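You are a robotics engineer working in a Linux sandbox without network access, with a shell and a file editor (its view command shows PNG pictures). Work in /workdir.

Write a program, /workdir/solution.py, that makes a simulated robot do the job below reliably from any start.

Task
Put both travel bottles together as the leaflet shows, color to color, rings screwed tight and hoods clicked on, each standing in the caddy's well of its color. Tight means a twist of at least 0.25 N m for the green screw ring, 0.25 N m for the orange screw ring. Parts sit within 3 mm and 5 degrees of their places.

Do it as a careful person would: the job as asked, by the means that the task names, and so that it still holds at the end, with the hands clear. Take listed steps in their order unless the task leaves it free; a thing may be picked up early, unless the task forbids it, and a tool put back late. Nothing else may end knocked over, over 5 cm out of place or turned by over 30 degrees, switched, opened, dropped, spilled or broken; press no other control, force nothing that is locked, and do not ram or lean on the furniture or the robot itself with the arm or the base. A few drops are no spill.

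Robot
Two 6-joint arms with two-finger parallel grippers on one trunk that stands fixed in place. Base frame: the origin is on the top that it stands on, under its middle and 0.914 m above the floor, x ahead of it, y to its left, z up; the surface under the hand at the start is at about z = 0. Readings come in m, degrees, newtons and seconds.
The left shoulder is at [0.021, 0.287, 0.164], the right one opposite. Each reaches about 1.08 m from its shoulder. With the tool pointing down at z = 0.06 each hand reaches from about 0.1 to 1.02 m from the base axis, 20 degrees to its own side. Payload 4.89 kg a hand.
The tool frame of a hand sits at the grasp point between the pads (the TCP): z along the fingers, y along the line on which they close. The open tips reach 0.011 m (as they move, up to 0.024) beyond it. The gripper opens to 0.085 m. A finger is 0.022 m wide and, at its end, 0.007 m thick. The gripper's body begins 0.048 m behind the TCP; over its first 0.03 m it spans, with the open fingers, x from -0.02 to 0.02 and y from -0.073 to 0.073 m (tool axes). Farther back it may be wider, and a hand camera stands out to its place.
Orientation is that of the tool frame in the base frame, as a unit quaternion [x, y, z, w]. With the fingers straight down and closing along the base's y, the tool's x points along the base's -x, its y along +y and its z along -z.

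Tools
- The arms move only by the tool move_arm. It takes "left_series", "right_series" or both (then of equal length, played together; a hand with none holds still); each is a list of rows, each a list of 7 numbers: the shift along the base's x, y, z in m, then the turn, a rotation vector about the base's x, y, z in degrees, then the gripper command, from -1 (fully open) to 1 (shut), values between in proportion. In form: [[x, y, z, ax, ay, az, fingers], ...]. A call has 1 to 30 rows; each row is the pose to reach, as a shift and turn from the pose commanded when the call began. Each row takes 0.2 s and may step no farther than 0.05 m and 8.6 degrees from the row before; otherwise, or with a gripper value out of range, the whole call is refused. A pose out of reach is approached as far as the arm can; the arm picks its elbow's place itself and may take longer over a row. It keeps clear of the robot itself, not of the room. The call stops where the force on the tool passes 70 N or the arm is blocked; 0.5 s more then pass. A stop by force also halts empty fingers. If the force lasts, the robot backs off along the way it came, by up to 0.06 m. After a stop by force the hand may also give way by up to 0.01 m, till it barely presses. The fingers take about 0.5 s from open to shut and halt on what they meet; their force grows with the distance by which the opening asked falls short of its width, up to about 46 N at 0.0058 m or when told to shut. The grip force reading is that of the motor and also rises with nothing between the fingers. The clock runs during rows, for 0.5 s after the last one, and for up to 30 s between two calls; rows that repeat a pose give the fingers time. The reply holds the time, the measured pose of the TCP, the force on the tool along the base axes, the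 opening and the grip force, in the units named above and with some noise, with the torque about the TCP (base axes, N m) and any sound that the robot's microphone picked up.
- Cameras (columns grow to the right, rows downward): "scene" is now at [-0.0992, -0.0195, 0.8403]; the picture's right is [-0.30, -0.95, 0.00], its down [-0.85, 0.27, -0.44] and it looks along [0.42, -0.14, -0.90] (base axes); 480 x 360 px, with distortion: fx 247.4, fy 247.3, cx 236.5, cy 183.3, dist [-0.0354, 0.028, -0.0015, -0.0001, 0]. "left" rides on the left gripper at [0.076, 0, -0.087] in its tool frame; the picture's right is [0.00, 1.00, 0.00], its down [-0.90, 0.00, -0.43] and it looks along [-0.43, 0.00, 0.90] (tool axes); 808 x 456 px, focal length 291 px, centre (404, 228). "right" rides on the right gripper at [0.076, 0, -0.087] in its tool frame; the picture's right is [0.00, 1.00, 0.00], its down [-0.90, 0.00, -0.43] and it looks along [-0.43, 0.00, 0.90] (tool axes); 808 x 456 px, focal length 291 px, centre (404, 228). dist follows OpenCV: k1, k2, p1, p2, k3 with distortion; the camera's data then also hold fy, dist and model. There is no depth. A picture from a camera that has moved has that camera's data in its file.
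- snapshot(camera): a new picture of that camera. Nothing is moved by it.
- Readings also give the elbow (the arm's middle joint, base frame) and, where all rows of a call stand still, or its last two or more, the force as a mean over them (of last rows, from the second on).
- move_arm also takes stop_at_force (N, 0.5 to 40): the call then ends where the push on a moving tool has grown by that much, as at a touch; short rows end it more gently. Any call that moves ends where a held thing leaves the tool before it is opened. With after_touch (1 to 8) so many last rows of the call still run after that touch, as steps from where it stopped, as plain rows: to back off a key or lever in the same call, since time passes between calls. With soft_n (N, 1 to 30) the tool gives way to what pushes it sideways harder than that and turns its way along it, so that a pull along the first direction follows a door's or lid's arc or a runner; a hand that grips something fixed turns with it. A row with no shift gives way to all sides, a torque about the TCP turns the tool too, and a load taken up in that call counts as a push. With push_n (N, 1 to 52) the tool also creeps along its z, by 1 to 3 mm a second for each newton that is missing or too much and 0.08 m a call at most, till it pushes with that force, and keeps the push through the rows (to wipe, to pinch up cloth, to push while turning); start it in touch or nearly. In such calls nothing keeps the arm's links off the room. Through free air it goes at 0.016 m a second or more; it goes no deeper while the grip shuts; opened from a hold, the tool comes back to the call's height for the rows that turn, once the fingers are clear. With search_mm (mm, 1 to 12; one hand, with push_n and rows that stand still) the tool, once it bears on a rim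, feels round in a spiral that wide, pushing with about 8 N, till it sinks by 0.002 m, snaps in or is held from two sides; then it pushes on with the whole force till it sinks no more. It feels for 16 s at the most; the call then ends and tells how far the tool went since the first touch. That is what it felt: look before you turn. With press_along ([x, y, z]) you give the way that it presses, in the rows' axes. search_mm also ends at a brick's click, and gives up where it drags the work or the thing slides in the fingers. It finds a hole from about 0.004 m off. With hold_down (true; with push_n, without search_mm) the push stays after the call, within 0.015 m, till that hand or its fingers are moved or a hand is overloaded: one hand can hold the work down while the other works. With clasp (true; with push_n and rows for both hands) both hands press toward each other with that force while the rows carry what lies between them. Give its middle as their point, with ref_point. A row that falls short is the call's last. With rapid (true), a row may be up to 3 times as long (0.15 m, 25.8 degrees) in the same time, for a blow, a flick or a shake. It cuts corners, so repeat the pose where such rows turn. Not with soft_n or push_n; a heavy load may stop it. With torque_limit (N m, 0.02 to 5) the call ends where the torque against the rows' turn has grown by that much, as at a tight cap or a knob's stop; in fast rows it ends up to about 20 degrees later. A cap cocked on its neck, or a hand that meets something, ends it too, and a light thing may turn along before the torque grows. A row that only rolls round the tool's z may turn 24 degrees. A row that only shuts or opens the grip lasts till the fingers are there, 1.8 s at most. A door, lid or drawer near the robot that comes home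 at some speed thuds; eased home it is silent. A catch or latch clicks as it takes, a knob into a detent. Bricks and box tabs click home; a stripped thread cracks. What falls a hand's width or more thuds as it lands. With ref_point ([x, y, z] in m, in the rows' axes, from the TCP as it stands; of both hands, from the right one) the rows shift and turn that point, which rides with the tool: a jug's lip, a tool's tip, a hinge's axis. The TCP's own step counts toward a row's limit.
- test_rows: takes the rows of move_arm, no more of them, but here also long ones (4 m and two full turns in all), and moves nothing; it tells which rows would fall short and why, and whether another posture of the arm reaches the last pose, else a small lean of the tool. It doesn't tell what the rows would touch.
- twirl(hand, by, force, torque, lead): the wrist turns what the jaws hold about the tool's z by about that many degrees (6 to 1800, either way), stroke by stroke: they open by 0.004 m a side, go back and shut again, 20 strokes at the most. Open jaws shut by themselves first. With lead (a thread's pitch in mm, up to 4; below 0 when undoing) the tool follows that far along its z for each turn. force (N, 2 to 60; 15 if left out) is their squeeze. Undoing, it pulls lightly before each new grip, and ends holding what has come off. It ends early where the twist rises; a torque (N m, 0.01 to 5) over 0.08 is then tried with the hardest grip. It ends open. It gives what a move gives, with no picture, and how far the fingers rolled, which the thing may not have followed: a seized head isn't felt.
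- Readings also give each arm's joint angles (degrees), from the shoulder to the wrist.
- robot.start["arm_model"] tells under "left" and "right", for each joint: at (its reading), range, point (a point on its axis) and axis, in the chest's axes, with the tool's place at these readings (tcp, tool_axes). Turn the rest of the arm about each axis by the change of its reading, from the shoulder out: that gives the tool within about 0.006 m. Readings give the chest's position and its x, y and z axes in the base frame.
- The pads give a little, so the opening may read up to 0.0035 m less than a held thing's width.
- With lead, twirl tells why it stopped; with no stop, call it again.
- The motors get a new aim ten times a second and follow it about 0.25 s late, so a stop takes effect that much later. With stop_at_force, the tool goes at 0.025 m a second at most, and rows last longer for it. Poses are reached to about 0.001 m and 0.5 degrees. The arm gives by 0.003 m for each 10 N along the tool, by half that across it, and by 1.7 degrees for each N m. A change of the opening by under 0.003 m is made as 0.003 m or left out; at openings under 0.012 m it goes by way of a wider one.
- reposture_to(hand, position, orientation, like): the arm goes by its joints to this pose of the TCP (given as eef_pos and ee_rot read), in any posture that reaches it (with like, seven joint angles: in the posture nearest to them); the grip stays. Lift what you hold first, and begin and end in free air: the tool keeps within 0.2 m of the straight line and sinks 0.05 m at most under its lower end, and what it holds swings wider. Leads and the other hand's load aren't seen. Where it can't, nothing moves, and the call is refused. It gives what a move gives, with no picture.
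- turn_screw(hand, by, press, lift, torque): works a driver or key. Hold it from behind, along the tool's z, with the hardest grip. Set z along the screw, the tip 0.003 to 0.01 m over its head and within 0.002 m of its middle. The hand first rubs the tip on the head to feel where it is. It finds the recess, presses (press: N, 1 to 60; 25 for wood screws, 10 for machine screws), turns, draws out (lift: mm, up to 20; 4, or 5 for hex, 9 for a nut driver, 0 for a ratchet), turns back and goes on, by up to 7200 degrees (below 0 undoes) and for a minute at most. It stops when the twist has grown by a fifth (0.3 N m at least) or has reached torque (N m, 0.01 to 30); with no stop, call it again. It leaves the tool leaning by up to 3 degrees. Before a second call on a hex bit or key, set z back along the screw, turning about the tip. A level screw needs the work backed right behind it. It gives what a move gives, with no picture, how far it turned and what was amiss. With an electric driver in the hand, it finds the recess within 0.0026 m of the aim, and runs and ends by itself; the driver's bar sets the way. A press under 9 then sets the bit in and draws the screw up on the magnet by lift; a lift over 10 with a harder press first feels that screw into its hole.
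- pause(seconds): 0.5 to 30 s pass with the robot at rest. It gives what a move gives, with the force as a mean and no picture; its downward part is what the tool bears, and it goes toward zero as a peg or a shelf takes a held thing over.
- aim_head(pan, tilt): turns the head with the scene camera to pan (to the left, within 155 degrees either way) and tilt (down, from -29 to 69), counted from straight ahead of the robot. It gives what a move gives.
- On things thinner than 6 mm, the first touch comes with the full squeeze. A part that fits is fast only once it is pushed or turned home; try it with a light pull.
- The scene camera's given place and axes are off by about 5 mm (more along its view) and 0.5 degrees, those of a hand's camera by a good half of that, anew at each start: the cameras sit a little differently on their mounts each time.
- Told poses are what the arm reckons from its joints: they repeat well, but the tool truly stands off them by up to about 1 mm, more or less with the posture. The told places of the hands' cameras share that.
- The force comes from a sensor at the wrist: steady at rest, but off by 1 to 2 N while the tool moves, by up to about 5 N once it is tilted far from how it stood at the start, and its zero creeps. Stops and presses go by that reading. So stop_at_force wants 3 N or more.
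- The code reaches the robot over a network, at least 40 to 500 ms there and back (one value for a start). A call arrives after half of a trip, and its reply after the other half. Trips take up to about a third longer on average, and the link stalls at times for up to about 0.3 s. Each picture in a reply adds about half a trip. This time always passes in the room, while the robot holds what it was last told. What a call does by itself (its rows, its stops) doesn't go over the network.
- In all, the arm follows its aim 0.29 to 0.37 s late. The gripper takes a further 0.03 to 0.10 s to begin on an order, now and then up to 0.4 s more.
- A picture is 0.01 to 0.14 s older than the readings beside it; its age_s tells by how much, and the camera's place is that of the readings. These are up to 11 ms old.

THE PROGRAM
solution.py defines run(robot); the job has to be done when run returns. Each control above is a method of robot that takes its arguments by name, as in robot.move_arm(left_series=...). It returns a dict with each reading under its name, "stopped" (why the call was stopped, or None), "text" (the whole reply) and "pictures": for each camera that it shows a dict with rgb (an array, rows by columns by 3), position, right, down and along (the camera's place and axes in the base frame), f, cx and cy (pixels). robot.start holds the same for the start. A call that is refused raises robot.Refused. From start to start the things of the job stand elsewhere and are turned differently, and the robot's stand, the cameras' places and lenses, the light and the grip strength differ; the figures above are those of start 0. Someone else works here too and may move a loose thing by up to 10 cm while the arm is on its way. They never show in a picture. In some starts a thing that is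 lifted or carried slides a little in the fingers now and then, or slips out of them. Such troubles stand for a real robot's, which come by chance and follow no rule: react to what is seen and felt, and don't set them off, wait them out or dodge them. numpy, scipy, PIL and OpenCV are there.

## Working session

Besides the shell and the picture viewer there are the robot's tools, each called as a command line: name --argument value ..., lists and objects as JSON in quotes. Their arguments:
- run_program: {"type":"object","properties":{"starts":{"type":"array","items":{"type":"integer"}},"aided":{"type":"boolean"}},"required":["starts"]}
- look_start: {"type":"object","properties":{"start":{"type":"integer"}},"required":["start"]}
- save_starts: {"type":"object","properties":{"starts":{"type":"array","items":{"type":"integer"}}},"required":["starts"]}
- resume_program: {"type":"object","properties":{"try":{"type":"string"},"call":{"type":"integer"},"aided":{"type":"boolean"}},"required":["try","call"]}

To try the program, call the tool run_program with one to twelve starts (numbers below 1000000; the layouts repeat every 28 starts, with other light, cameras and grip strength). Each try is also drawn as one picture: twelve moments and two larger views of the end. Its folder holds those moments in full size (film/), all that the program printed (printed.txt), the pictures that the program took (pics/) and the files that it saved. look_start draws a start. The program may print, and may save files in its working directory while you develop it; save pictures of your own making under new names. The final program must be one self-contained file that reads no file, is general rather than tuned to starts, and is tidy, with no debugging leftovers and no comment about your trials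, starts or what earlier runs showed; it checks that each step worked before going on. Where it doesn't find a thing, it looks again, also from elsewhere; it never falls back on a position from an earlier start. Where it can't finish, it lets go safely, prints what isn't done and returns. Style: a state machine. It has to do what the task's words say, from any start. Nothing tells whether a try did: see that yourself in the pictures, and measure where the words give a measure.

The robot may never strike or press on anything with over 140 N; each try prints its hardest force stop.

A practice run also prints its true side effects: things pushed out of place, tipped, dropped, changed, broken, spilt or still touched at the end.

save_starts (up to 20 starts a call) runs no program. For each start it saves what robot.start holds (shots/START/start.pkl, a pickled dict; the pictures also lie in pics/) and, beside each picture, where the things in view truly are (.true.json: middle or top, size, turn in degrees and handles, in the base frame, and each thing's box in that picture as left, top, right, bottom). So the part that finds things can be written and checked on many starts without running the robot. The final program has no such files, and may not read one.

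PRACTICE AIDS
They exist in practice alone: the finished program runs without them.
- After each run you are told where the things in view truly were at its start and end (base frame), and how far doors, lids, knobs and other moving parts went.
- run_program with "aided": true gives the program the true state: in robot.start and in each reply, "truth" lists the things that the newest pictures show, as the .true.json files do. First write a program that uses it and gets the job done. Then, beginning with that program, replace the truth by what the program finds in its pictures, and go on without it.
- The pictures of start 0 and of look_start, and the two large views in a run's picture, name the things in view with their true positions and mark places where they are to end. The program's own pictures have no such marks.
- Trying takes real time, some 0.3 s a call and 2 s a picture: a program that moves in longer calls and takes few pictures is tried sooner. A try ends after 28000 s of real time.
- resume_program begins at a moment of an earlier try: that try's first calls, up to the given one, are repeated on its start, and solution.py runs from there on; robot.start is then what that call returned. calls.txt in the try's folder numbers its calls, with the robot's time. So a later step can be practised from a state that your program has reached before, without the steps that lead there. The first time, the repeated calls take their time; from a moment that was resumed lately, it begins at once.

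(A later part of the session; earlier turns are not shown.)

```bash
cd /workdir && cat dev/src/00_head.py dev/src/10_arm.py dev/src/15_parts.py
```

```text
"""Assembles two travel bottles in their caddy: bottles, vents, teats, screw rings, hoods.

The hand cameras survey the counter, calibrate themselves on its texture and map what
stands on it. A state machine then takes each part through look, grasp, carry, seat and
check, and goes back to an earlier state whenever a check fails.
"""
import itertools
import re
from collections import Counter
from contextlib import suppress
from dataclasses import dataclass, field, replace

import cv2
import numpy as np
from scipy import ndimage
from scipy.optimize import least_squares
from scipy.spatial.transform import Rotation

UP = np.array([0.0, 0.0, 1.0])
HANDS = ("left", "right")
OTHER = {"left": "right", "right": "left"}


class Trouble(Exception):
    """A step did not go as planned."""


# ---------------------------------------------------------------- poses (4 x 4 matrices)

def unit(v):
    return v / np.maximum(np.linalg.norm(v, axis=-1, keepdims=True), 1e-12)


def make_pose(position=(0, 0, 0), turn=(0, 0, 0)):
    pose = np.eye(4)
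    pose[:3, :3] = Rotation.from_rotvec(turn).as_matrix()
    pose[:3, 3] = position
    return pose


def shifted(pose, shift):
    pose = pose.copy()
    pose[..., :3, 3] += shift
    return pose


def transform(pose, points):
    return points @ pose[:3, :3].T + pose[:3, 3]


def spun(degrees):
    return make_pose(turn=np.radians(degrees) * UP)


def tool_pose(position, yaw, lean=0.0):
    """Fingers down, leaning toward the heading `yaw`; the camera is on the other side."""
    return shifted(spun(yaw) @ make_pose(turn=(0, np.radians(180 - lean), 0)), position)


def between(a, b, step=0.005):
    """Poses along the straight way from a to b."""
    shift = b[:3, 3] - a[:3, 3]
    turn = Rotation.from_matrix(b[:3, :3] @ a[:3, :3].T).as_rotvec()
    count = int(max(np.linalg.norm(shift) / step, np.linalg.norm(turn) / 0.03)) + 2
    shares = np.linspace(0, 1, count)[:, None]
    poses = shifted(np.tile(a, (count, 1, 1)), shares * shift)
    poses[:, :3, :3] = Rotation.from_rotvec(shares * turn).as_matrix() @ a[:3, :3]
    return poses


def degrees_between(a, b):
    return np.degrees(np.arccos(np.clip(a @ b, -1, 1)))


CELL = 0.006
GRID_ORIGIN = np.array([-0.15, -0.84, 0.0])
GRID_SIZE = (176, 281, 56)
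CEILING = 0.28


# ---------------------------------------------------------------- the robot's shape

MIRROR = {"right": np.array([1.0, 1.0, 1.0]), "left": np.array([1.0, -1.0, 1.0])}
SHOULDER = np.array([0.06, -0.42, 0.164])
UPPER_ARM, FOREARM, SIDE_STEP, WRIST, TOOL = 0.425, 0.392, 0.134, 0.1, 0.242
JOINT_MIN = np.array([-165.0, -90, 12, -60, 14, -171])
JOINT_MAX = np.array([165.0, 105, 161, 268, 166, 171])
OPEN = 0.085
CAMERA_MOUNT = make_pose((0.076, 0, -0.087), (0, -0.443, 0)) @ spun(90)


def finger_reach(opening):
    """How far the finger tips stand beyond the TCP."""
    return 0.023 - 0.012 * (opening / OPEN) ** 3


def arm_frames(hand, joints):
    """Joint centres and axes, and the tool's pose, for rows of six joint angles."""
    q = np.radians(np.atleast_2d(joints)).T[..., None]
    out = np.cos(q[0]) * [1, 0, 0] + np.sin(q[0]) * [0, 1, 0]
    side = np.cross(UP, out)
    bend, pitch = q[1] + q[2], q[1] + q[2] - q[3]
    elbow = SHOULDER + UPPER_ARM * (np.sin(q[1]) * out + np.cos(q[1]) * UP)
    wrist = elbow + FOREARM * (np.sin(bend) * out + np.cos(bend) * UP)
    ahead = np.cos(pitch) * out - np.sin(pitch) * UP
    z = np.cos(q[4]) * side - np.sin(q[4]) * (np.cos(pitch) * UP + np.sin(pitch) * out)
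    x = -np.cos(q[5]) * ahead - np.sin(q[5]) * np.cross(z, ahead)
    tcp = wrist + SIDE_STEP * side + WRIST * ahead + TOOL * z
    elbow, wrist, side, ahead, x, z, tcp = (
        v * MIRROR[hand] for v in (elbow, wrist, side, ahead, x, z, tcp))
    tool = np.tile(np.eye(4), (len(tcp), 1, 1))
    tool[:, :3] = np.stack([x, np.cross(z, x), z, tcp], axis=2)
    return elbow, wrist, side, ahead, tool


def forward(hand, joints):
    return arm_frames(hand, joints)[-1]


def inverse(hand, poses):
    """Elbow-up joint angles for tool poses; rows of NaN where they are out of reach."""
    poses = np.reshape(poses, (-1, 4, 4))
    x, z, tcp = (poses[:, :3, k] * MIRROR[hand] for k in (0, 2, 3))
    centre = tcp - TOOL * z - SHOULDER
    with np.errstate(invalid="ignore", divide="ignore"):
        pan = (np.arctan2(centre[:, 1], centre[:, 0])
               - np.arcsin(SIDE_STEP / np.hypot(centre[:, 0], centre[:, 1])))
        out = np.stack([np.cos(pan), np.sin(pan), 0 * pan], axis=1)
        swing = np.arccos(np.sum(z * np.cross(UP, out), axis=1))
        pitch = np.arctan2(-np.sum(z * out, axis=1), -z[:, 2])
        ahead = np.cos(pitch)[:, None] * out - np.sin(pitch)[:, None] * UP
        wrist = centre - WRIST * ahead
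        far, high = np.sum(wrist * out, axis=1), wrist[:, 2]
        bend = np.arccos((far ** 2 + high ** 2 - UPPER_ARM ** 2 - FOREARM ** 2)
                         / (2 * UPPER_ARM * FOREARM))
    lift = np.arctan2(far, high) - np.arctan2(FOREARM * np.sin(bend),
                                              UPPER_ARM + FOREARM * np.cos(bend))
    roll = np.arctan2(-np.sum(x * np.cross(z, ahead), axis=1), -np.sum(x * ahead, axis=1))
    joints = np.degrees(np.stack([pan, lift, bend, lift + bend - pitch, swing, roll], axis=1))
    middle = (JOINT_MIN + JOINT_MAX) / 2
    joints = (joints - middle + 180) % 360 - 180 + middle
    joints[~np.all((joints > JOINT_MIN) & (joints < JOINT_MAX), axis=1)] = np.nan
    return joints


def hand_balls(opening):
    """Balls (x, y, z, radius) in the tool frame that fill the gripper and its camera."""
    pad, tip = opening / 2, finger_reach(opening)
    finger = [(x, pad + 0.004, tip - back, 0.005) for x in (-0.006, 0.006)
              for back in (0.005, 0.014, 0.023)]
    finger += [(0, pad + 0.005, tip - 0.036, 0.011), (0, pad + 0.015, tip - 0.052, 0.013),
               (0, 0.7 * pad + 0.028, -0.056, 0.016), (0, 0.35 * pad + 0.044, -0.08, 0.016)]
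    balls = [(x, sign * y, z, r) for sign in (1, -1) for x, y, z, r in finger]
    balls += [(0, 0, -0.095, 0.038), (0, 0, -0.13, 0.04), (0, 0, -0.162, 0.04),
              (0.05, 0, -0.105, 0.02), (0.08, 0, -0.1, 0.023)]
    return np.array(balls)


# Links from the foot to the flange: radius and number of balls.
LINKS = {"foot": (0.062, 4), "shoulder": (0.06, 5), "upper": (0.05, 10), "elbow": (0.055, 3),
         "fore": (0.039, 11), "wrist1": (0.04, 4), "wrist2": (0.04, 4), "wrist3": (0.04, 3)}
BALL_LINK = np.array([name for name, (_, count) in LINKS.items() for _ in range(count)]
                     + ["hand"] * len(hand_balls(OPEN)))


def arm_balls(hand, joints, opening):
    """Centres (postures x balls x 3) and radii of the balls that fill an arm."""
    elbow, wrist, side, ahead, tool = arm_frames(hand, joints)
    shoulder = SHOULDER * MIRROR[hand] + 0 * side
    cross, z = wrist + SIDE_STEP * side, tool[:, :3, 2]
    flange = cross + WRIST * ahead
    ends = [(shoulder - 0.15 * UP, shoulder + 0.02 * UP),
            (shoulder + 0.038 * side, shoulder + 0.158 * side),
            (shoulder + 0.138 * side, elbow + 0.138 * side),
            (elbow + 0.027 * side, elbow + 0.147 * side),
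            (elbow + 0.007 * side, wrist + 0.007 * side),
            (wrist - 0.013 * side, wrist + 0.127 * side),
            (cross - 0.01 * ahead, cross + 0.11 * ahead),
            (flange - 0.02 * z, flange + 0.06 * z)]
    gripper = hand_balls(opening)
    centres = [np.linspace(a, b, count, axis=1) for (a, b), (_, count) in zip(ends, LINKS.values())]
    centres.append(carried(tool, gripper[:, :3]))
    radii = [radius for radius, count in LINKS.values() for _ in range(count)]
    return np.concatenate(centres, axis=1), np.concatenate([radii, gripper[:, 3]])


def carried(poses, points):
    """Points of the tool frame in the base frame, for each of the tool's poses."""
    return points @ poses[:, :3, :3].transpose(0, 2, 1) + poses[:, None, :3, 3]


def ball_gaps(centres, radii, others, other_radii):
    """For each ball, the gap to the nearest of the others."""
    squares = ((centres ** 2).sum(-1)[..., None] + (others ** 2).sum(-1)[..., None, :]
               - 2 * centres @ np.swapaxes(others, -1, -2))
    return (np.sqrt(np.maximum(squares, 0)) - other_radii).min(-1) - radii


# The trunk between the arms: its foot, the plate on that, the mast and the head.
TRUNK = np.concatenate([np.linspace(a, b, count) for a, b, count in (
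    ((0, 0, 0, 0.05), (0, 0, 0.05, 0.05), 4),
    ((-0.09, 0, 0.095, 0.03), (0.062, 0, 0.095, 0.03), 8),
    ((-0.01, 0, 0.1, 0.028), (-0.155, 0, 0.68, 0.028), 24),
    ((-0.155, 0, 0.72, 0.05), (-0.13, 0, 0.86, 0.08), 3))])


def links(*names):
    return np.isin(BALL_LINK, names)


# The distances that the arms keep from the robot itself.
TRUNK_MARGIN = np.where(links("elbow"), 0.022, 0.015)
OTHER_ARM_MARGIN = np.where(links("foot", "shoulder"), 0.036, 0.06)
PALM = links("hand") & (arm_balls("right", np.zeros(6), OPEN)[1] > 0.03)
OWN_ARM_MARGINS = ((links("hand"), links("foot", "shoulder", "upper", "fore"), 0.033),
                   (PALM, links("shoulder", "upper"), 0.052),
                   (links("wrist1", "wrist2", "wrist3"), links("foot", "shoulder", "upper"), 0.04))


def robot_gap(hand, joints, other_arm):
    """Room to spare between an arm and the rest of the robot, for each posture."""
    centres, radii = arm_balls(hand, joints, OPEN)
    gaps = np.minimum(ball_gaps(centres, radii, TRUNK[:, :3], TRUNK[:, 3]) - TRUNK_MARGIN,
                      ball_gaps(centres, radii, other_arm[:, :3], other_arm[:, 3] + OTHER_ARM_MARGIN))
    own = [ball_gaps(centres[:, a], radii[a], centres[:, b], radii[b]) - margin for a, b, margin in OWN_ARM_MARGINS]
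    return np.hstack([gaps[:, ~links("foot")], *own]).min(1)


def on_robot(points, radius):
    """Whether points lie within a radius of the upright axis of a shoulder."""
    return np.hypot(points[..., 0] - SHOULDER[0], np.abs(points[..., 1]) + SHOULDER[1]) < radius


def standing_arm(hand, joints):
    """The balls (x, y, z, radius) of an arm in one posture."""
    centres, radii = arm_balls(hand, joints, OPEN)
    return np.column_stack([centres[0], radii])


# ---------------------------------------------------------------- moving

class Body:
    """The robot's controls in terms of poses, with its latest readings."""

    def __init__(self, robot):
        self.robot = robot
        self.reading = robot.start
        self.aim = {hand: self.pose(hand) for hand in HANDS}
        self.asked = {hand: OPEN for hand in HANDS}
        self.clicks = 0

    def pose(self, hand):
        turn = Rotation.from_quat(self.reading[hand + "_ee_rot"]).as_rotvec()
        return make_pose(self.reading[hand + "_eef_pos"], turn)

    def joints(self, hand):
        return np.delete(self.reading[hand + "_joint angles"], 2).astype(float)

    def width(self, hand):
        return self.reading[hand + "_grip_width"]

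    def gripping(self, hand):
        return self.reading[hand + "_gripper_force"] > 0.8

    def force(self, hand):
        return np.array(self.reading[hand + "_ft_force"])

    def balls(self, hand):
        return standing_arm(hand, self.joints(hand))

    def snapshot(self, hand):
        return self.robot.snapshot(camera=hand)["pictures"][hand]

    def send(self, hand, rows, **options):
        """Plays rows of shift and turn; tells whether they ran to their end."""
        fingers = float(np.clip(1 - 2 * self.asked[hand] / OPEN, -1, 1))
        series = [[*map(float, row), fingers] for row in rows]
        try:
            self.reading = self.robot.move_arm(**{hand + "_series": series}, **options)
        except self.robot.Refused as refusal:
            raise Trouble(f"the {hand} arm refused a move: {refusal}") from refusal
        self.clicks += bool(re.search(r"heard.*(snap|click)", self.reading["text"]))
        aim = shifted(self.aim[hand], rows[-1][:3])
        aim[:3, :3] = Rotation.from_rotvec(rows[-1][3:], degrees=True).as_matrix() @ aim[:3, :3]
        now = self.pose(hand)
        error = now[:3, 3] - aim[:3, 3]
        twist = Rotation.from_matrix(now[:3, :3] @ aim[:3, :3].T).magnitude()
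        if "out of reach" in self.reading["text"]:
            self.aim[hand] = now
            raise Trouble(f"the {hand} arm fell short of a pose")
        arrived = not self.reading["stopped"]
        if arrived and np.linalg.norm(error) < 0.0025 and twist < 0.02:
            self.aim[hand] = shifted(aim, 0.25 * error)
        else:
            self.aim[hand] = now
        return arrived

    def follow(self, hand, poses, step=0.045, **options):
        """Leads the tool through closely spaced poses; tells whether it came to their end."""
        poses = np.concatenate([self.aim[hand][None], poses])
        while len(poses) > 1:
            start = self.aim[hand]
            turns = Rotation.from_matrix(poses[:, :3, :3] @ start[:3, :3].T).as_rotvec(degrees=True)
            rows = np.hstack([poses[:, :3, 3] - start[:3, 3], turns])
            steps = np.diff(rows[1:], axis=0, prepend=np.zeros((1, 6)))
            effort = np.maximum(np.linalg.norm(steps[:, :3], axis=1) / step,
                                np.linalg.norm(steps[:, 3:], axis=1) / 8.0).cumsum()
            fits = (effort < 29) & (np.linalg.norm(turns[1:], axis=1) < 165)
            end = len(fits) if fits.all() else int(np.argmin(fits))
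            marks = np.linspace(0, effort[end - 1], int(effort[end - 1]) + 2)[1:]
            way = np.vstack([np.zeros(6), rows[1:end + 1]])
            series = np.stack([np.interp(marks, [0, *effort[:end]], column) for column in way.T], axis=1)
            if not self.send(hand, series, **options):
                return False
            poses = poses[end:]
        return True

    def slide(self, hand, goal, **options):
        """Moves the tool straight to a pose."""
        return self.follow(hand, between(self.aim[hand], goal)[1:], **options)

    def grip(self, hand, opening):
        self.asked[hand] = opening
        self.send(hand, np.zeros((2, 6)))
        return self.width(hand)


# ---------------------------------------------------------------- the parts

@dataclass(eq=False)
class Shape:
    """A solid of revolution. Profiles list (radius, height) in mm from its foot up."""
    name: str
    pieces: list            # profiles of the convex pieces that show the part's colour
    bore: list = None       # the two ends of the passage through it
    radius: float = 0.0
    height: float = 0.0
    seat: float = 0.0       # height of its foot over the counter once it is put in its place
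    rests: tuple = ()       # tilts of the axis at which it can lie on the counter,
    releases: tuple = ()    # and at which it may be let go there, the most useful first
    balls: list = None      # radius and height of balls that fill it
    glass: "Shape" = None   # the transparent body under the colour
    seen: float = 0.45      # the agreement with a picture that confirms it where it is expected

    @property
    def body(self):
        return (self.glass or self).pieces


WELL = Shape("well", [[(40, 4.5), (41, 36)]], bore=[(28.5, 6), (28.8, 36)], radius=0.045, height=0.038)
GLASS = Shape("glass", [[(27.5, 0), (27.5, 79), (20.5, 90)], [(20.5, 90), (20.5, 105)]], height=0.105)
BOTTLE = Shape("bottle", [[(27.5, 41.7), (27.5, 71.7)]], radius=0.0275, height=0.105, seat=0.006,
               rests=(0, 90), releases=(0, 10, 90), balls=[(32, 17), (30, 50), (30, 83)], glass=GLASS, seen=0.2)
VENT = Shape("vent", [[(3.2, 0.5), (3.7, 52)], [(13.8, 50), (20.5, 59), (20.5, 59.7)], [(6, 60), (5.4, 72.3)]],
             radius=0.0205, height=0.073, seat=0.053, rests=(0, 74, 140), releases=(74, 92, 140),
             balls=[(7, 5), (7, 18), (7, 32), (21, 60)])
TEAT = Shape("teat", [[(20.5, 1.2), (20.5, 2.2)], [(16.5, 2.5), (15.2, 14), (12.6, 19), (6.3, 26)],
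                      [(5.7, 26), (6, 35.7), (3.9, 40)]],
             radius=0.0205, height=0.040, seat=0.113, rests=(0, 113), releases=(0, 20, 40, 113),
             balls=[(21, 6), (12, 28)])
RING = Shape("ring", [[(28.2, 0), (28.2, 5.6)], [(25.5, 5), (24.4, 19)]], bore=[(22.2, 0.7), (16.1, 19)],
             radius=0.0285, height=0.019, seat=0.104, rests=(0, 104, 180), releases=(0, 30, 60, 180),
             balls=[(30, 9)])
HOOD = Shape("hood", [[(29.2, 0), (29, 28), (27.2, 38.6), (25, 44), (20.4, 52.4), (17, 55.8)]],
             radius=0.0295, height=0.056, seat=0.104, rests=(0, 108, 180), releases=(0, 15, 30, 108),
             balls=[(32, 13), (29, 30)])
LEAFLET = (BOTTLE, VENT, TEAT, RING, HOOD)
COLOURS = ("green", "orange")


def circles(profile):
    """Points round each circle of a profile, in m."""
    angles = np.linspace(0, 2 * np.pi, 48, endpoint=False)
    radius, height = np.array(profile, float).T[..., None] / 1000
    return np.stack([radius * np.cos(angles), radius * np.sin(angles), height + 0 * angles], axis=-1)


@dataclass(eq=False)
class Thing:
    shape: Shape
    colour: str
    pose: np.ndarray = None     # of its foot, with z along its axis; None until it is seen

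    def __str__(self):
        return f"{self.colour} {self.shape.name}"

    @property
    def centre(self):
        return transform(self.pose, UP * self.shape.height / 2)

    @property
    def tilt(self):
        return degrees_between(self.pose[:3, 2], UP)

    def distance(self, points):
        """Distance of points from the cylinder that encloses the thing."""
        offset = points - self.centre
        along = offset @ self.pose[:3, 2]
        across = np.sqrt(np.maximum((offset ** 2).sum(-1) - along ** 2, 0)) - self.shape.radius
        along = np.abs(along) - self.shape.height / 2
        return np.hypot(np.maximum(along, 0), np.maximum(across, 0)) + np.minimum(np.maximum(along, across), 0)


def resting(shape, place, tilt=0, heading=0):
    """The pose of a part that lies on the counter with its centre over a place."""
    pose = spun(heading) @ make_pose(turn=(0, np.radians(tilt), 0))
    lowest = transform(pose, circles(sum(shape.body, [])))[..., 2].min()
    middle = transform(pose, UP * shape.height / 2)
    return shifted(pose, [place[0] - middle[0], place[1] - middle[1], -lowest if tilt else 0])


def upright(place, height):
    return make_pose((place[0], place[1], height))
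```

```bash
cd /workdir && rm -f tmp/resume.txt && cat dev/src/35_scene.py dev/src/40_plan.py
```

```text
# ---------------------------------------------------------------- what is known of the counter

SURE = 0.85     # the agreement with the pictures that leaves no doubt,
LIKELY = 0.76   # the one that other things seldom reach,
FOUND = 0.62    # and the one that counts as a find when there is nothing better
VENT_DISC = [(17, -0.3)]            # the circles that a teat hides, from its foot,
TEAT_TIP = [(9, 31), (4, 47)]       # and those that a hood hides


def due(thing, stack):
    """Whether a thing is the next to go on a stack."""
    return (LEAFLET[len(stack) - 1:][:1] == (thing.shape,)
            and (thing.colour == stack[0].colour or thing.colour not in COLOURS))


def put(parts, place):
    """Stands parts upright over a place, each at its height."""
    for part in parts:
        part.pose = upright(place, part.pose[2, 3])


class Scene:
    """The things and the map, as the pictures have shown them."""

    def __init__(self, body):
        self.body = body
        self.cameras = {hand: Camera() for hand in HANDS}
        self.things = [Thing(shape, colour) for shape in (WELL, BOTTLE, HOOD, RING) for colour in COLOURS]
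        self.things += [Thing(shape, colour) for shape, colour in 2 * [(VENT, "blue")] + 2 * [(TEAT, "grey")]]
        self.stacks = {well.colour: [well] for well in self.things[:2]}
        self.held = None        # the thing in a hand,
        self.holder = None      # that hand,
        self.in_hand = None     # and the thing's pose in its tool frame
        self.carving = Carving()
        unseen = np.zeros(GRID_SIZE, bool)
        unseen[int((0.25 - GRID_ORIGIN[0]) / CELL):, :, :int(CEILING / CELL)] = True
        self.fill(unseen)

    def fill(self, solid):
        """Sets the map: each cell's distance from the surface of the solid ones, below zero inside."""
        outside, inside = (ndimage.distance_transform_edt(cells, CELL) - CELL / 2 for cells in (~solid, solid))
        self.distance = np.where(solid, -inside, outside).astype(np.float32)

    def known(self, but=None):
        return [thing for thing in self.things if thing.pose is not None and thing is not but]

    def loose(self):
        placed = [thing for stack in self.stacks.values() for thing in stack]
        return [thing for thing in self.things if thing not in placed and thing is not self.held]

    def under(self, thing):
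        """The stack on which a thing lies, if any."""
        return [part for stack in self.stacks.values() for part in stack
                if np.linalg.norm((thing.centre - stack[0].centre)[:2]) < WELL.radius]

    def missing(self):
        return [thing for thing in self.things if thing.pose is None]

    def gaps(self, centres, radii, slack=0.0, beside=(), skip=False):
        """For each ball, the gap to the nearest obstacle; balls marked `skip` may be `beside` some things."""
        cells = ((centres - GRID_ORIGIN) / CELL).reshape(-1, 3).T
        gaps = ndimage.map_coordinates(self.distance, cells, order=1, mode="nearest")
        gaps = gaps.reshape(centres.shape[:-1]) + np.maximum(centres[..., 2] - GRID_SIZE[2] * CELL, 0) + slack
        for thing in self.known(but=self.held):
            gaps = np.minimum(gaps, np.where(skip & (thing in beside), 1.0, thing.distance(centres)))
        return gaps - radii

    def take(self, thing, hand):
        self.held, self.holder, self.in_hand = thing, hand, np.linalg.inv(self.body.pose(hand)) @ thing.pose

    def release(self):
        thing, thing.pose = self.held, self.body.pose(self.holder) @ self.in_hand
        self.held = self.holder = self.in_hand = None
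        return thing

    def picture(self, hand):
        if self.held:
            self.held.pose = self.body.pose(self.holder) @ self.in_hand
        return Picture(hand, self.body.snapshot(hand), self.body, self.cameras[hand]).develop()

    def calibrate(self, pictures):
        calibrate(pictures, self.cameras)
        balance(pictures, bare_counter(pictures), self.cameras)
        for picture in pictures:
            picture.develop()

    def chart(self, pictures):
        things = self.known(but=self.held)
        self.carving.add(pictures, bare_counter(pictures), things)
        self.fill(self.carving.solid(things))

    def match(self, parts, pictures, freedom):
        """The motion that fits parts to the pictures, and the agreement with them then."""
        motion = fit(parts, pictures, self.known(), freedom)
        return motion, agreement(parts, pictures, self.known(), motion)

    def refit(self, thing, pictures, least):
        """Corrects where a loose thing lies; tells whether the pictures show it, None if they cannot."""
        motion, score = self.match([thing], pictures, on_counter(thing.pose))
        if score is None:
            return None
        if score > least:
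            thing.pose = motion @ thing.pose
        return bool(score > least)

    def refit_held(self, picture):
        """Corrects where the held thing sits in the fingers; of its height, only a clear slide down counts."""
        thing, jaws = self.held, picture.tool[:3, 1]
        slides = [0.001 * jaws, 0.003 * np.cross(jaws, UP), 0.003 * UP]
        swings = [0.06 * jaws] if thing.shape in (BOTTLE, VENT) else []
        before, height = thing.pose, thing.centre[2]
        found = [(thing.shape.seen, before)]
        for drop in np.arange(0, thing.shape.height / 4, 0.008):
            thing.pose = shifted(before, -drop * UP)
            motion, score = self.match([thing], [picture], motions(slides, swings))
            sunk = height - transform(motion, thing.centre)[2]
            found.append(((score or 0) - 12 * drop, shifted(motion @ thing.pose, min(sunk, 0.001) * UP)))
        thing.pose = max(found, key=lambda pair: pair[0])[1]
        self.in_hand = np.linalg.inv(picture.tool) @ thing.pose

    def align(self, stack, pictures, with_top=False):
        """Corrects where a stack stands; returns the pictures' agreement with it, None if it is out of view."""
        marks = stack[:2] + [part for part in stack[2:][-1:] if with_top and part.shape is not TEAT]
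        motion, score = self.match(marks, pictures, SLIDING)
        if score and score > WELL.seen:
            put(stack, transform(motion, stack[0].centre))
        return score

    def sits(self, thing, base, pictures, least):
        """Whether the pictures show a thing squarely on the part under it."""
        def shows(colour, profile):
            points = transform(upright(base.centre, thing.shape.seat), circles(profile))
            return max(np.mean(picture.sample(picture.tones[colour], picture.project(points)[0]) > 50)
                       for picture in pictures)

        put([thing], base.centre)
        # A teat on a pale bottle and a hood on its ring are told by what they hide.
        if thing.shape is TEAT:
            return shows("blue", VENT_DISC) < 0.3 and (agreement([thing], pictures, self.known()) or 0) > 0.3
        if thing.shape is HOOD and shows(thing.colour, TEAT_TIP) < 0.4:
            return False
        motion, score = self.match([thing], pictures, SLIDING)
        if thing.shape is BOTTLE and score:
            # From some sides an empty well looks like the band, so here every picture counts.
            score = min(score, agreement([thing], pictures, self.known(), motion, share=1) / 0.75)
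        return (score or 0) > least and np.linalg.norm(motion[:3, 3]) < (0.005 if thing.shape is BOTTLE else 0.003)

    def find_stack(self, stack, pictures):
        well, found = stack[0], []
        for place in well_places(well, pictures, [thing for thing in self.loose() if thing.pose is not None]):
            well.pose = upright(place, 0)
            put(stack, place)
            found.append((self.align(stack, pictures) or 0, well.centre))
        score, place = max(found, key=lambda pair: pair[0])
        put(stack, place)
        if score < FOUND:
            well.pose = None

    def find(self, thing, pictures, least):
        """Seeks a thing in its place and on the counter; unless it has to be SURE, also askew on something."""
        stacks = [stack for stack in self.stacks.values() if due(thing, stack)]
        places = [upright(stack[0].centre, thing.shape.seat) for stack in stacks]
        for stack, thing.pose in zip(stacks, places):
            if self.sits(thing, stack[-1], pictures, SURE):
                stack.append(thing)
                return
        score, pose = search(thing, pictures, self.known(but=thing), places if least < SURE else None)
        thing.pose = pose if score > least else None

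    def locate(self, pictures, least):
        """Finds what is missing or no longer where it was; a search that takes doubtful finds also reviews them."""
        line_up(pictures)
        stacks = self.stacks.values()
        for stack in stacks:
            if stack[0].pose is None or (self.align(stack, pictures) or 0) < FOUND:
                self.find_stack(stack, pictures)
        if any(stack[0].pose is None for stack in stacks):
            return
        for thing in self.loose():
            if thing.pose is not None and self.refit(thing, pictures, SURE if least < SURE else FOUND) is False:
                thing.pose = None
        for thing in self.missing():
            self.find(thing, pictures, SURE)
        for thing in self.missing() if least < SURE else []:
            self.find(thing, pictures, least)
        # A falling part may have knocked another one off its stack.
        for stack in stacks if not self.missing() and not any(map(self.under, self.loose())) else []:
            if len(stack) > 2 and not self.sits(stack[-1], stack[-2], pictures, FOUND):
                stack.pop().pose = None


# ---------------------------------------------------------------- clear ways

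ROOMY = 0.025           # the gap to obstacles that is kept wherever there is room for it
SHUNNED = 15            # degrees round a posture at which an arm came to grief
# Added to the map's distances: the lower links keep out of the mapped area by themselves,
# and the outer ones keep further off because the map may miss thin corners.
MAP_SLACK = np.select([links("foot", "shoulder", "upper"), links("hand")], [1.0, 0.0], -0.015)


def joint_line(a, b):
    return np.linspace(a, b, int(np.abs(b - a).max() / 1.5) + 2)


def shortened(stops, link):
    """A way with its corners cut wherever there is a link."""
    points = np.vstack([joint_line(a, b)[:-1:8] for a, b in zip(stops, stops[1:])] + [stops[-1]])
    kept = [0]
    while kept[-1] < len(points) - 1:
        kept.append(next(k for k in range(len(points) - 1, kept[-1], -1)
                         if k == kept[-1] + 1 or link(points[kept[-1]], points[k])))
    return list(points[kept])


def load_balls(shape, in_hand):
    """Balls (x, y, z, radius) in the tool frame that fill a held part."""
    radii, heights = np.array(shape.balls).T / 1000
    return np.column_stack([transform(in_hand, heights[:, None] * UP), radii])


class Planner:
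    """Finds clear ways for one arm while the other stands still."""

    def __init__(self, body, scene):
        self.body, self.scene = body, scene
        self.random = np.random.default_rng(0)
        self.shunned = []       # pairs of a hand and a posture, or its first joint alone
        self.daring = 0         # from 0 to 3: how tight a fit the hand may feel its way into
        self.cleared = set()    # parts that have been set down in the open

    def start_afresh(self):
        self.shunned, self.daring, self.cleared = [], 0, set()

    def dead_end(self, complaint):
        """Eases the rules for the next plan, and returns the trouble to raise."""
        self.shunned, self.daring = [], min(self.daring + 1, 3)
        return Trouble(complaint)

    def allowed(self, hand, joints):
        near = [np.abs(joints[:, :len(posture)] - posture).max(1) < SHUNNED
                for side, posture in self.shunned if side == hand]
        return ~np.any(near, axis=0)

    def gaps(self, hand, joints, openings, other_arm, load=None, beside=(), leeway=0.0):
        """Per posture, the room to spare from the robot and the counter, and the gap to all else."""
        spare, gaps = [robot_gap(hand, joints, other_arm)], []
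        for opening in openings:
            centres, radii = arm_balls(hand, joints, opening)
            heights = centres[..., 2] - radii - np.where(radii > 0.006, 0.008, 0.0035)
            spare.append(10 * heights[:, ~links("foot")].min(1))
            room = self.scene.gaps(centres, radii, MAP_SLACK + leeway, beside, links("hand"))
            # The shoulder only swings on the spot, so half the gap will do for it.
            gaps.append(np.where(links("shoulder"), 2 * room - 0.005, room)[:, ~links("foot")].min(1))
        if load is not None:
            points, own = carried(forward(hand, joints), load[:, :3]), ~links("hand", "wrist3")
            robot = np.vstack([TRUNK, other_arm])
            gaps += [self.scene.gaps(points, load[:, 3], leeway, beside, True).min(1),
                     ball_gaps(points, load[:, 3], robot[:, :3], robot[:, 3]).min(1),
                     ball_gaps(points, load[:, 3], centres[:, own], radii[own]).min(1)]
        return np.min(spare, axis=0), np.min(gaps, axis=0)

    def route(self, hand, start, goal, opening, other_arm, load=None):
        """The postures at the corners of a clear way from start to goal, or None."""
        ends = np.array([start, goal])
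        end_spare, end_gap = self.gaps(hand, ends, [opening], other_arm, load)
        if not (end_spare[1] > -0.003 and end_gap[1] > 0):
            return None
        end_poses = forward(hand, ends)

        def clear(joints):
            spare, gap = self.gaps(hand, joints, [opening], other_arm, load)
            poses = forward(hand, joints)
            away = np.linalg.norm(poses[:, None, :3, 3] - end_poses[:, :3, 3], axis=2)
            roomy = gap >= np.minimum((end_gap + 0.25 * away).min(1), ROOMY) - 0.003
            safe = spare >= np.minimum((end_spare + 0.05 * away).min(1), 0.008) - 0.002
            level = (poses[:, 2, 3] > min(end_poses[:, 2, 3].min(), 0.16) - 0.02) & (poses[:, 2, 3] < 0.56)
            return roomy & safe & level & (self.allowed(hand, joints) | (away.min(1) < 0.05))

        def link(a, b):
            return clear(joint_line(a, b)).all()

        return self.over_the_top(hand, ends, link) or self.roundabout(ends, clear, link)

    @staticmethod
    def over_the_top(hand, ends, link):
        """The direct way, or the lowest one that rises, crosses and comes down."""
        poses = forward(hand, ends)
        for height in (0, *np.arange(poses[:, 2, 3].min() + 0.03, 0.5, 0.04)):
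            rise = np.maximum(height - poses[:, 2, 3], 0)
            raised = inverse(hand, shifted(poses, rise[:, None] * UP))
            stops = [ends[0], *raised[rise > 0], ends[1]]
            if not np.isnan(stops).any() and all(link(a, b) for a, b in zip(stops, stops[1:])):
                return stops
        return None

    def roundabout(self, ends, clear, link):
        """Grows a random tree from each end until they meet."""
        trees = [[[end]] for end in ends]
        low = np.maximum(ends.min(0) - 45, JOINT_MIN)
        high = np.minimum(ends.max(0) + 45, JOINT_MAX)
        for turn in range(500):
            target = self.random.uniform(low, high)
            tips = []
            for side in (turn % 2, 1 - turn % 2):
                branch = min(trees[side], key=lambda way: np.abs(way[-1] - target).sum())
                line = joint_line(branch[-1], target)
                free = clear(line)
                reached = len(line) if free.all() else int(np.argmin(free))
                if reached < 4 and not free.all():
                    break
                target = line[reached - 1]
                trees[side].append(branch + [target])
                tips.append(target)
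            if len(tips) == 2 and np.allclose(*tips):
                stops = trees[1][-1] + trees[0][-1][-2::-1]
                return shortened(shortened(stops, link)[::-1], link)
        return None

    def travel(self, hand, goal):
        """Takes an arm, with what it holds, to a posture; tells whether there was a way."""
        body, scene = self.body, self.scene
        if np.abs(body.joints(hand) - goal).max() < 1:
            return True
        load = load_balls(scene.held.shape, scene.in_hand) if scene.holder == hand else None
        opening = max(body.width(hand), body.asked[hand])
        stops = self.route(hand, body.joints(hand), goal, opening, body.balls(OTHER[hand]), load)
        for a, b in zip(stops or [], (stops or [])[1:]):
            try:
                if not body.follow(hand, forward(hand, joint_line(a, b))[1:], 0.045 if load is None else 0.035):
                    raise Trouble(f"the {hand} arm was stopped on its way: {body.reading['stopped']}")
            except Trouble:
                if load is None or body.gripping(hand):
                    way = (b - a)[:1] if "upper arm" in (body.reading["stopped"] or "") else b - a
                    ahead = body.joints(hand)[:len(way)] + way * SHUNNED / max(np.abs(way).max(), 1e-3)
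                    self.shunned.append((hand, ahead))
                raise
        return stops is not None
```

```bash
cd /workdir && cat dev/src/45_grasp.py
```

```text
# ---------------------------------------------------------------- grasps

@dataclass(frozen=True)
class Grip:
    low: float              # how near the finger tips come to the part's lower end
    width: float            # what the opening reads on the part
    squeeze: float          # opening asked for in the grip
    wide: float             # opening on the way in
    deep: float             # how far the tips pass the axis when they come from the side
    flipped: bool = False   # for a part that lies foot up


GRIPS = {BOTTLE: Grip(0.0550, 0.0545, 0.0500, 0.080, 0.011),
         VENT: Grip(0.0635, 0.0125, 0.0080, 0.036, 0.008),
         TEAT: Grip(0.0055, 0.0275, 0.0270, 0.060, 0.003),
         RING: Grip(0.0064, 0.0495, 0.0460, 0.078, 0.011),
         HOOD: Grip(0.0080, 0.0550, 0.0520, 0.082, 0.011)}
FLIPPED_GRIPS = {BOTTLE: Grip(0.040, 0.0545, 0.050, 0.080, 0.011, True),
                 VENT: Grip(0.034, 0.0065, 0.002, 0.030, 0.003, True),
                 RING: Grip(0.005, 0.0550, 0.051, 0.080, 0.011, True),
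                 HOOD: Grip(0.030, 0.0550, 0.052, 0.082, 0.011, True)}
HOVER = 0.08
LEEWAY = 0.006          # by which the map may be overstepped, for each degree of daring
PAD_HALF = 0.011
LOOSE_ON_RING = 0.066
LEANS = (-90, -75, -15, 0, 15, 30, 45, 60, 75, 90)
BLIND_LEANS = (-60, -45, -30)   # here the camera looks straight down a part's axis
STEEP_LEANS = (-120, -105, 105, 120)    # for a part that is to be laid down again
PUSHER = 0.003          # the opening of fingers that push
HEADINGS = np.array([spun(degrees) for degrees in range(0, 360, 10)])
PARK = np.array([-18.0, 10, 72, 44, 102, -14])
PARK_PANS = (-18, -50, -85, 20, 55)
FREE_SPOTS = np.mgrid[0.26:0.5:0.03, -0.39:0.4:0.03, 0.04:0.05].reshape(3, -1).T


def grasp_pose(shape, grip, lean):
    """The tool's pose in the frame of a part that it holds at a lean from the part's axis."""
    side = np.sign(lean) or 1
    pose = tool_pose((0, 0, 0), 0, lean)
    corner = transform(pose, np.array([side * PAD_HALF, 0, finger_reach(grip.width)]))
    across = side * np.interp(abs(lean), [0, 45, 90], [-PAD_HALF, 0, grip.deep])
    pose = shifted(pose, np.array([across, 0, grip.low]) - corner)
    return make_pose(UP * shape.height, (np.pi, 0, 0)) @ pose if grip.flipped else pose


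def all_round(pose, centre):
    """A pose, turned to every heading about the upright through a point."""
    return shifted(HEADINGS @ shifted(pose, -centre), centre)


def parked(pan):
    return np.r_[pan, PARK[1:]]


@dataclass
class Dock:
    """A pose of the tool at a thing, and the straight way out of there."""
    pose: np.ndarray
    way_out: np.ndarray
    hover: np.ndarray       # the joint angles at the end of that way
    cost: float


@dataclass
class Transfer:
    thing: Thing
    grip: Grip
    hand: str
    park: np.ndarray        # where the other arm waits
    pick: Dock
    spots: list             # the pose in which the thing is to be set down, unless it goes on a stack
    cost: float
    tries: int              # at seating the thing, before it is set down for a new grasp


@dataclass
class Push:
    thing: Thing
    hand: str
    park: np.ndarray
    start: Dock
    shift: np.ndarray
    cost: float


class GraspPlanner(Planner):
    """Chooses arms, grasps and headings that keep clear of everything."""

    def docks(self, hand, poses, ways_out, openings, other_arm, beside, load=None):
        """Those of the tool's poses that can be reached and left, the roomiest first.

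        A load may touch its neighbours at first, but has to gain room on the way out.
        """
        ways_out = np.broadcast_to(ways_out, (len(poses), 3))
        left, least, last = np.arange(len(poses)), np.ones(len(poses)), None
        for share in (0, 0.25, 0.5, 0.75, 1):
            joints = inverse(hand, shifted(poses[left], share * ways_out[left]))
            good = np.abs(joints - (joints if last is None else last)).max(1) < 25
            left, joints = left[good], joints[good]
            if not len(left):
                return []
            shrunk = load - [0, 0, 0, 0.035 * (1 - share)] if share and load is not None else None
            leeway = LEEWAY * self.daring * (1 - share)
            spare, gap = self.gaps(hand, joints, openings, other_arm, shrunk, beside, leeway)
            least[left] = np.min([least[left], gap, np.where(spare > 0, spare + 0.012, 0)], axis=0)
            good = (least[left] > 0.003) & (self.allowed(hand, joints) | (share < 1))
            left, last = left[good], joints[good]
        costs = 6 * (1 - np.minimum((least[left] - LEEWAY * self.daring) / ROOMY, 1)) ** 2
        docks = [Dock(poses[k], ways_out[k], hover, cost) for k, hover, cost in zip(left, last, costs)]
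        return sorted(docks, key=lambda dock: dock.cost)

    def pick_docks(self, hand, thing, grip, grasp, other_arm):
        poses = thing.pose @ HEADINGS @ grasp
        level = np.abs(poses[:, 2, 1]) < max(0.1 + 0.14 * self.daring, 1.2 - thing.tilt / 40)
        poses = poses[level & (poses[:, 2, 2] < 0)]
        stack = self.scene.under(thing)
        load = load_balls(thing.shape, np.linalg.inv(grasp))
        ways_out = [HOVER * UP] if stack else [HOVER * UP, -HOVER * poses[:, :3, 2]]
        return [dock for way_out in ways_out for dock in
                self.docks(hand, poses, way_out, (grip.wide, grip.width), other_arm, [thing, *stack], load)]

    def put_docks(self, hand, thing, grip, in_hand, target, other_arm, stack):
        poses = target @ HEADINGS @ np.linalg.inv(in_hand)
        poses = all_round(poses[poses[:, 2, 2].argmin()], transform(target, UP * thing.shape.height / 2))
        return self.docks(hand, poses, HOVER * UP, (grip.wide, grip.width), other_arm, [thing, *stack],
                          load_balls(thing.shape, in_hand))

    def waiting_arms(self, pans):
        """For each working hand, the postures in which the other arm can wait, with its balls."""
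        for hand, pan in itertools.product(HANDS, pans):
            swing = joint_line(parked(self.body.joints(OTHER[hand])[0]), parked(pan))
            gaps = self.gaps(OTHER[hand], swing, [OPEN], standing_arm(hand, PARK))[1]
            if gaps[-1] > 0.015 and gaps.min() > min(gaps[0], 0) - 0.003:
                yield hand, parked(pan), standing_arm(OTHER[hand], parked(pan))

    def transfers(self, thing, grip, target, stack, pans):
        """Ways of taking a thing to a target pose, on a stack or on the counter."""
        leans = LEANS + BLIND_LEANS * (self.daring > 0 or not stack) + STEEP_LEANS * (not stack)
        if self.daring > 1:
            grip = replace(grip, wide=(grip.wide + grip.width) / 2)
        for (hand, park, other_arm), lean in itertools.product(self.waiting_arms(pans), leans):
            grasp = grasp_pose(thing.shape, grip, lean)
            picks = self.pick_docks(hand, thing, grip, grasp, other_arm)
            puts = picks and self.put_docks(hand, thing, grip, np.linalg.inv(grasp), target, other_arm, stack)
            for pick in picks if puts else []:
                tilt = degrees_between(-pick.pose[:3, 2], UP)
                cost = (pick.cost + min(put.cost + np.abs(put.hover - pick.hover).sum() / 400 for put in puts)
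                        + (abs(lean) / 40) ** 1.5 + (lean < 0) + 2 * (lean in BLIND_LEANS)
                        + (tilt / 40) ** 1.5 + 5 * abs(pick.pose[2, 1])
                        + np.abs(pick.hover - PARK).sum() / 600 + 0.5 * (park[0] != PARK[0]))
                yield Transfer(thing, grip, hand, park, pick, [] if stack else [target], cost, 2 if stack else 0)

    def best_transfer(self, things, grip, target, stack=()):
        """The best way of taking one of the things to the target, or None."""
        options = []
        for pans in (PARK_PANS[:1], PARK_PANS[1:]):
            options += [option for thing in things for option in self.transfers(thing, grip, target, stack, pans)]
            if any(option.cost < 3 for option in options):
                break
        for option in sorted(options, key=lambda option: option.cost)[:8]:
            other_arm = standing_arm(OTHER[option.hand], option.park)
            if self.route(option.hand, PARK, option.pick.hover, option.grip.wide, other_arm):
                return option
        return None

    def reachable(self, thing, target, stack):
        """Whether some grasp would have room at the target."""
        grip = GRIPS[thing.shape]
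        return any(self.put_docks(hand, thing, grip, np.linalg.inv(grasp_pose(thing.shape, grip, lean)),
                                  target, other_arm, stack)
                   for (hand, _, other_arm), lean in itertools.product(self.waiting_arms(PARK_PANS), LEANS))

    def free_places(self, thing):
        """Poses in which a thing can be set down with room all round, the most useful first."""
        room = self.scene.gaps(FREE_SPOTS, 0.0, beside=[thing], skip=True)
        merit = np.minimum(room, 0.15) - 0.05 * np.linalg.norm(FREE_SPOTS - thing.centre, axis=1)
        spots = []
        for spot in FREE_SPOTS[np.argsort(-merit)]:
            if len(spots) < 3 and all(np.linalg.norm(spot - other) > 0.15 for other in spots):
                spots.append(spot)
        return [resting(thing.shape, spot, tilt) for tilt in thing.shape.releases for spot in spots]

    def best_detour(self, thing):
        """The best way of taking a thing to where it is easier to grasp, or None."""
        targets = [target for target in self.free_places(thing)
                   if degrees_between(target[:3, 2], UP) < thing.tilt - 20
                   or (np.linalg.norm(target[:3, 3] - thing.pose[:3, 3]) > 0.12
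                       and (thing not in self.cleared or self.daring > 1))]
        for target, grips in itertools.product(targets, (GRIPS, FLIPPED_GRIPS)):
            if thing.shape in grips and (transfer := self.best_transfer([thing], grips[thing.shape], target)):
                return transfer
        return None

    def escapes(self, thing):
        """Where to start, how far to push and what is gained, for straight pushes into more room."""
        middle, balls = transform(thing.pose, colour_middle(thing.shape)), load_balls(thing.shape, thing.pose)
        floor = max(transform(thing.pose, circles(sum(thing.shape.body, [])))[..., 2].min(), 0)
        for heading, aside, back in itertools.product(HEADINGS[::2], (0, -0.009, 0.009), (0.009, 0.016)):
            shifts = np.arange(0, 0.1, 0.002)[:, None] * heading[:3, 0]
            room = self.scene.gaps(middle + shifts, 0.0, beside=[thing], skip=True)
            merit = np.minimum(room, 0.08) - 0.5 * ball_gaps(middle + shifts, 0, FREE_SPOTS, 0)
            gaps = self.scene.gaps(balls[:, :3] + shifts[:, None], balls[:, 3], beside=[thing], skip=True)
            merit[np.maximum.accumulate(np.any(gaps < np.minimum(gaps[0], 0) - 0.004, axis=1))] = -1
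            behind = (middle - shifts + aside * heading[:3, 1])[:, :2]
            start = behind[np.argmax(ball_gaps(behind, back, balls[:, :2], balls[:, 3]) > 0)]
            if merit.max() > merit[0] + 0.015:
                shift = shifts[merit.argmax()] + (back - 0.009) * heading[:3, 0]
                yield np.r_[start, floor], shift, merit.max() - merit[0] - 2 * abs(aside)

    def best_push(self, thing):
        """The best way of pushing a thing that cannot topple into the open, or None."""
        def misses(poses):
            return ball_gaps(carried(poses, fingers[:, :3]), fingers[:, 3], balls[:, :3], balls[:, 3]).min(1) > 0.001

        fingers, balls, options = hand_balls(PUSHER), load_balls(thing.shape, thing.pose), []
        for (foot, shift, gain), (hand, park, other_arm), lean in itertools.product(
                self.escapes(thing) if thing.tilt > 45 or thing.shape.height < 0.06 else [],
                self.waiting_arms(PARK_PANS[:3:2]), (0, 25, -25, 50)):
            tip = foot + UP * (0.005 + PAD_HALF * abs(np.sin(np.radians(lean))))
            poses = all_round(tool_pose(tip, 0, lean) @ make_pose(-UP * finger_reach(PUSHER)), tip)
            cost = abs(lean) / 50 + 0.5 * (park[0] != PARK[0]) - 40 * gain
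            for run in self.docks(hand, poses[misses(poses)], shift, [PUSHER], other_arm, [thing])[:6]:
                for way_out in 1.5 * HOVER * np.array([UP, -run.pose[:3, 2]]):
                    if misses(between(run.pose, shifted(run.pose, way_out))).all():
                        options += [Push(thing, hand, park, dock, shift, max(run.cost, dock.cost) + cost) for dock
                                    in self.docks(hand, run.pose[None], way_out, [PUSHER], other_arm, [thing])]
        for option in sorted(options, key=lambda option: option.cost)[:8]:
            if self.route(option.hand, PARK, option.start.hover, PUSHER, standing_arm(OTHER[option.hand], option.park)):
                return option
        return None

    def best_strokes(self, ring, stack):
        """The hand, the other's park, the first dock and the sweep for the longest clockwise strokes."""
        poses = all_round(upright(ring.centre, RING.seat) @ grasp_pose(RING, GRIPS[RING], 0), ring.centre)
        options = []
        for hand, park, other_arm in self.waiting_arms(PARK_PANS):
            docks = self.docks(hand, poses, HOVER * UP, [LOOSE_ON_RING], other_arm, stack)
            docks.sort(key=lambda dock: dock.hover[5] * MIRROR[hand][1])
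            for first, last in itertools.combinations(range(len(docks)), 2):
                sweep = abs(docks[last].hover[5] - docks[first].hover[5])
                if sweep < 10 * (last - first) + 5 and sweep < 176:
                    cost = (max(dock.cost for dock in docks[first:last + 1]) + 200 / sweep + 0.5 * (park[0] != PARK[0])
                            + np.abs(self.body.joints(hand) - docks[first].hover).sum() / 900)
                    options.append((cost, hand, park, docks[first], sweep))
        return self.cheapest(options, f"no hand has room to turn the {ring}")

    def best_press(self, hood, stack):
        """The hand, the other's park and the dock for pressing on a hood's top."""
        poses = all_round(tool_pose((*hood.centre[:2], HOOD.seat + HOOD.height + finger_reach(0)), 0), hood.centre)
        options = [(dock.cost + 0.5 * (park[0] != PARK[0]) + np.abs(self.body.joints(hand) - dock.hover).sum() / 300,
                    hand, park, dock) for hand, park, other_arm in self.waiting_arms(PARK_PANS)
                   for dock in self.docks(hand, poses, 0.04 * UP, [OPEN], other_arm, stack)]
        return self.cheapest(options, f"no hand has room to press the {hood}")

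    def cheapest(self, options, complaint):
        if not options:
            raise self.dead_end(complaint)
        return min(options, key=lambda option: option[0])[1:]
```

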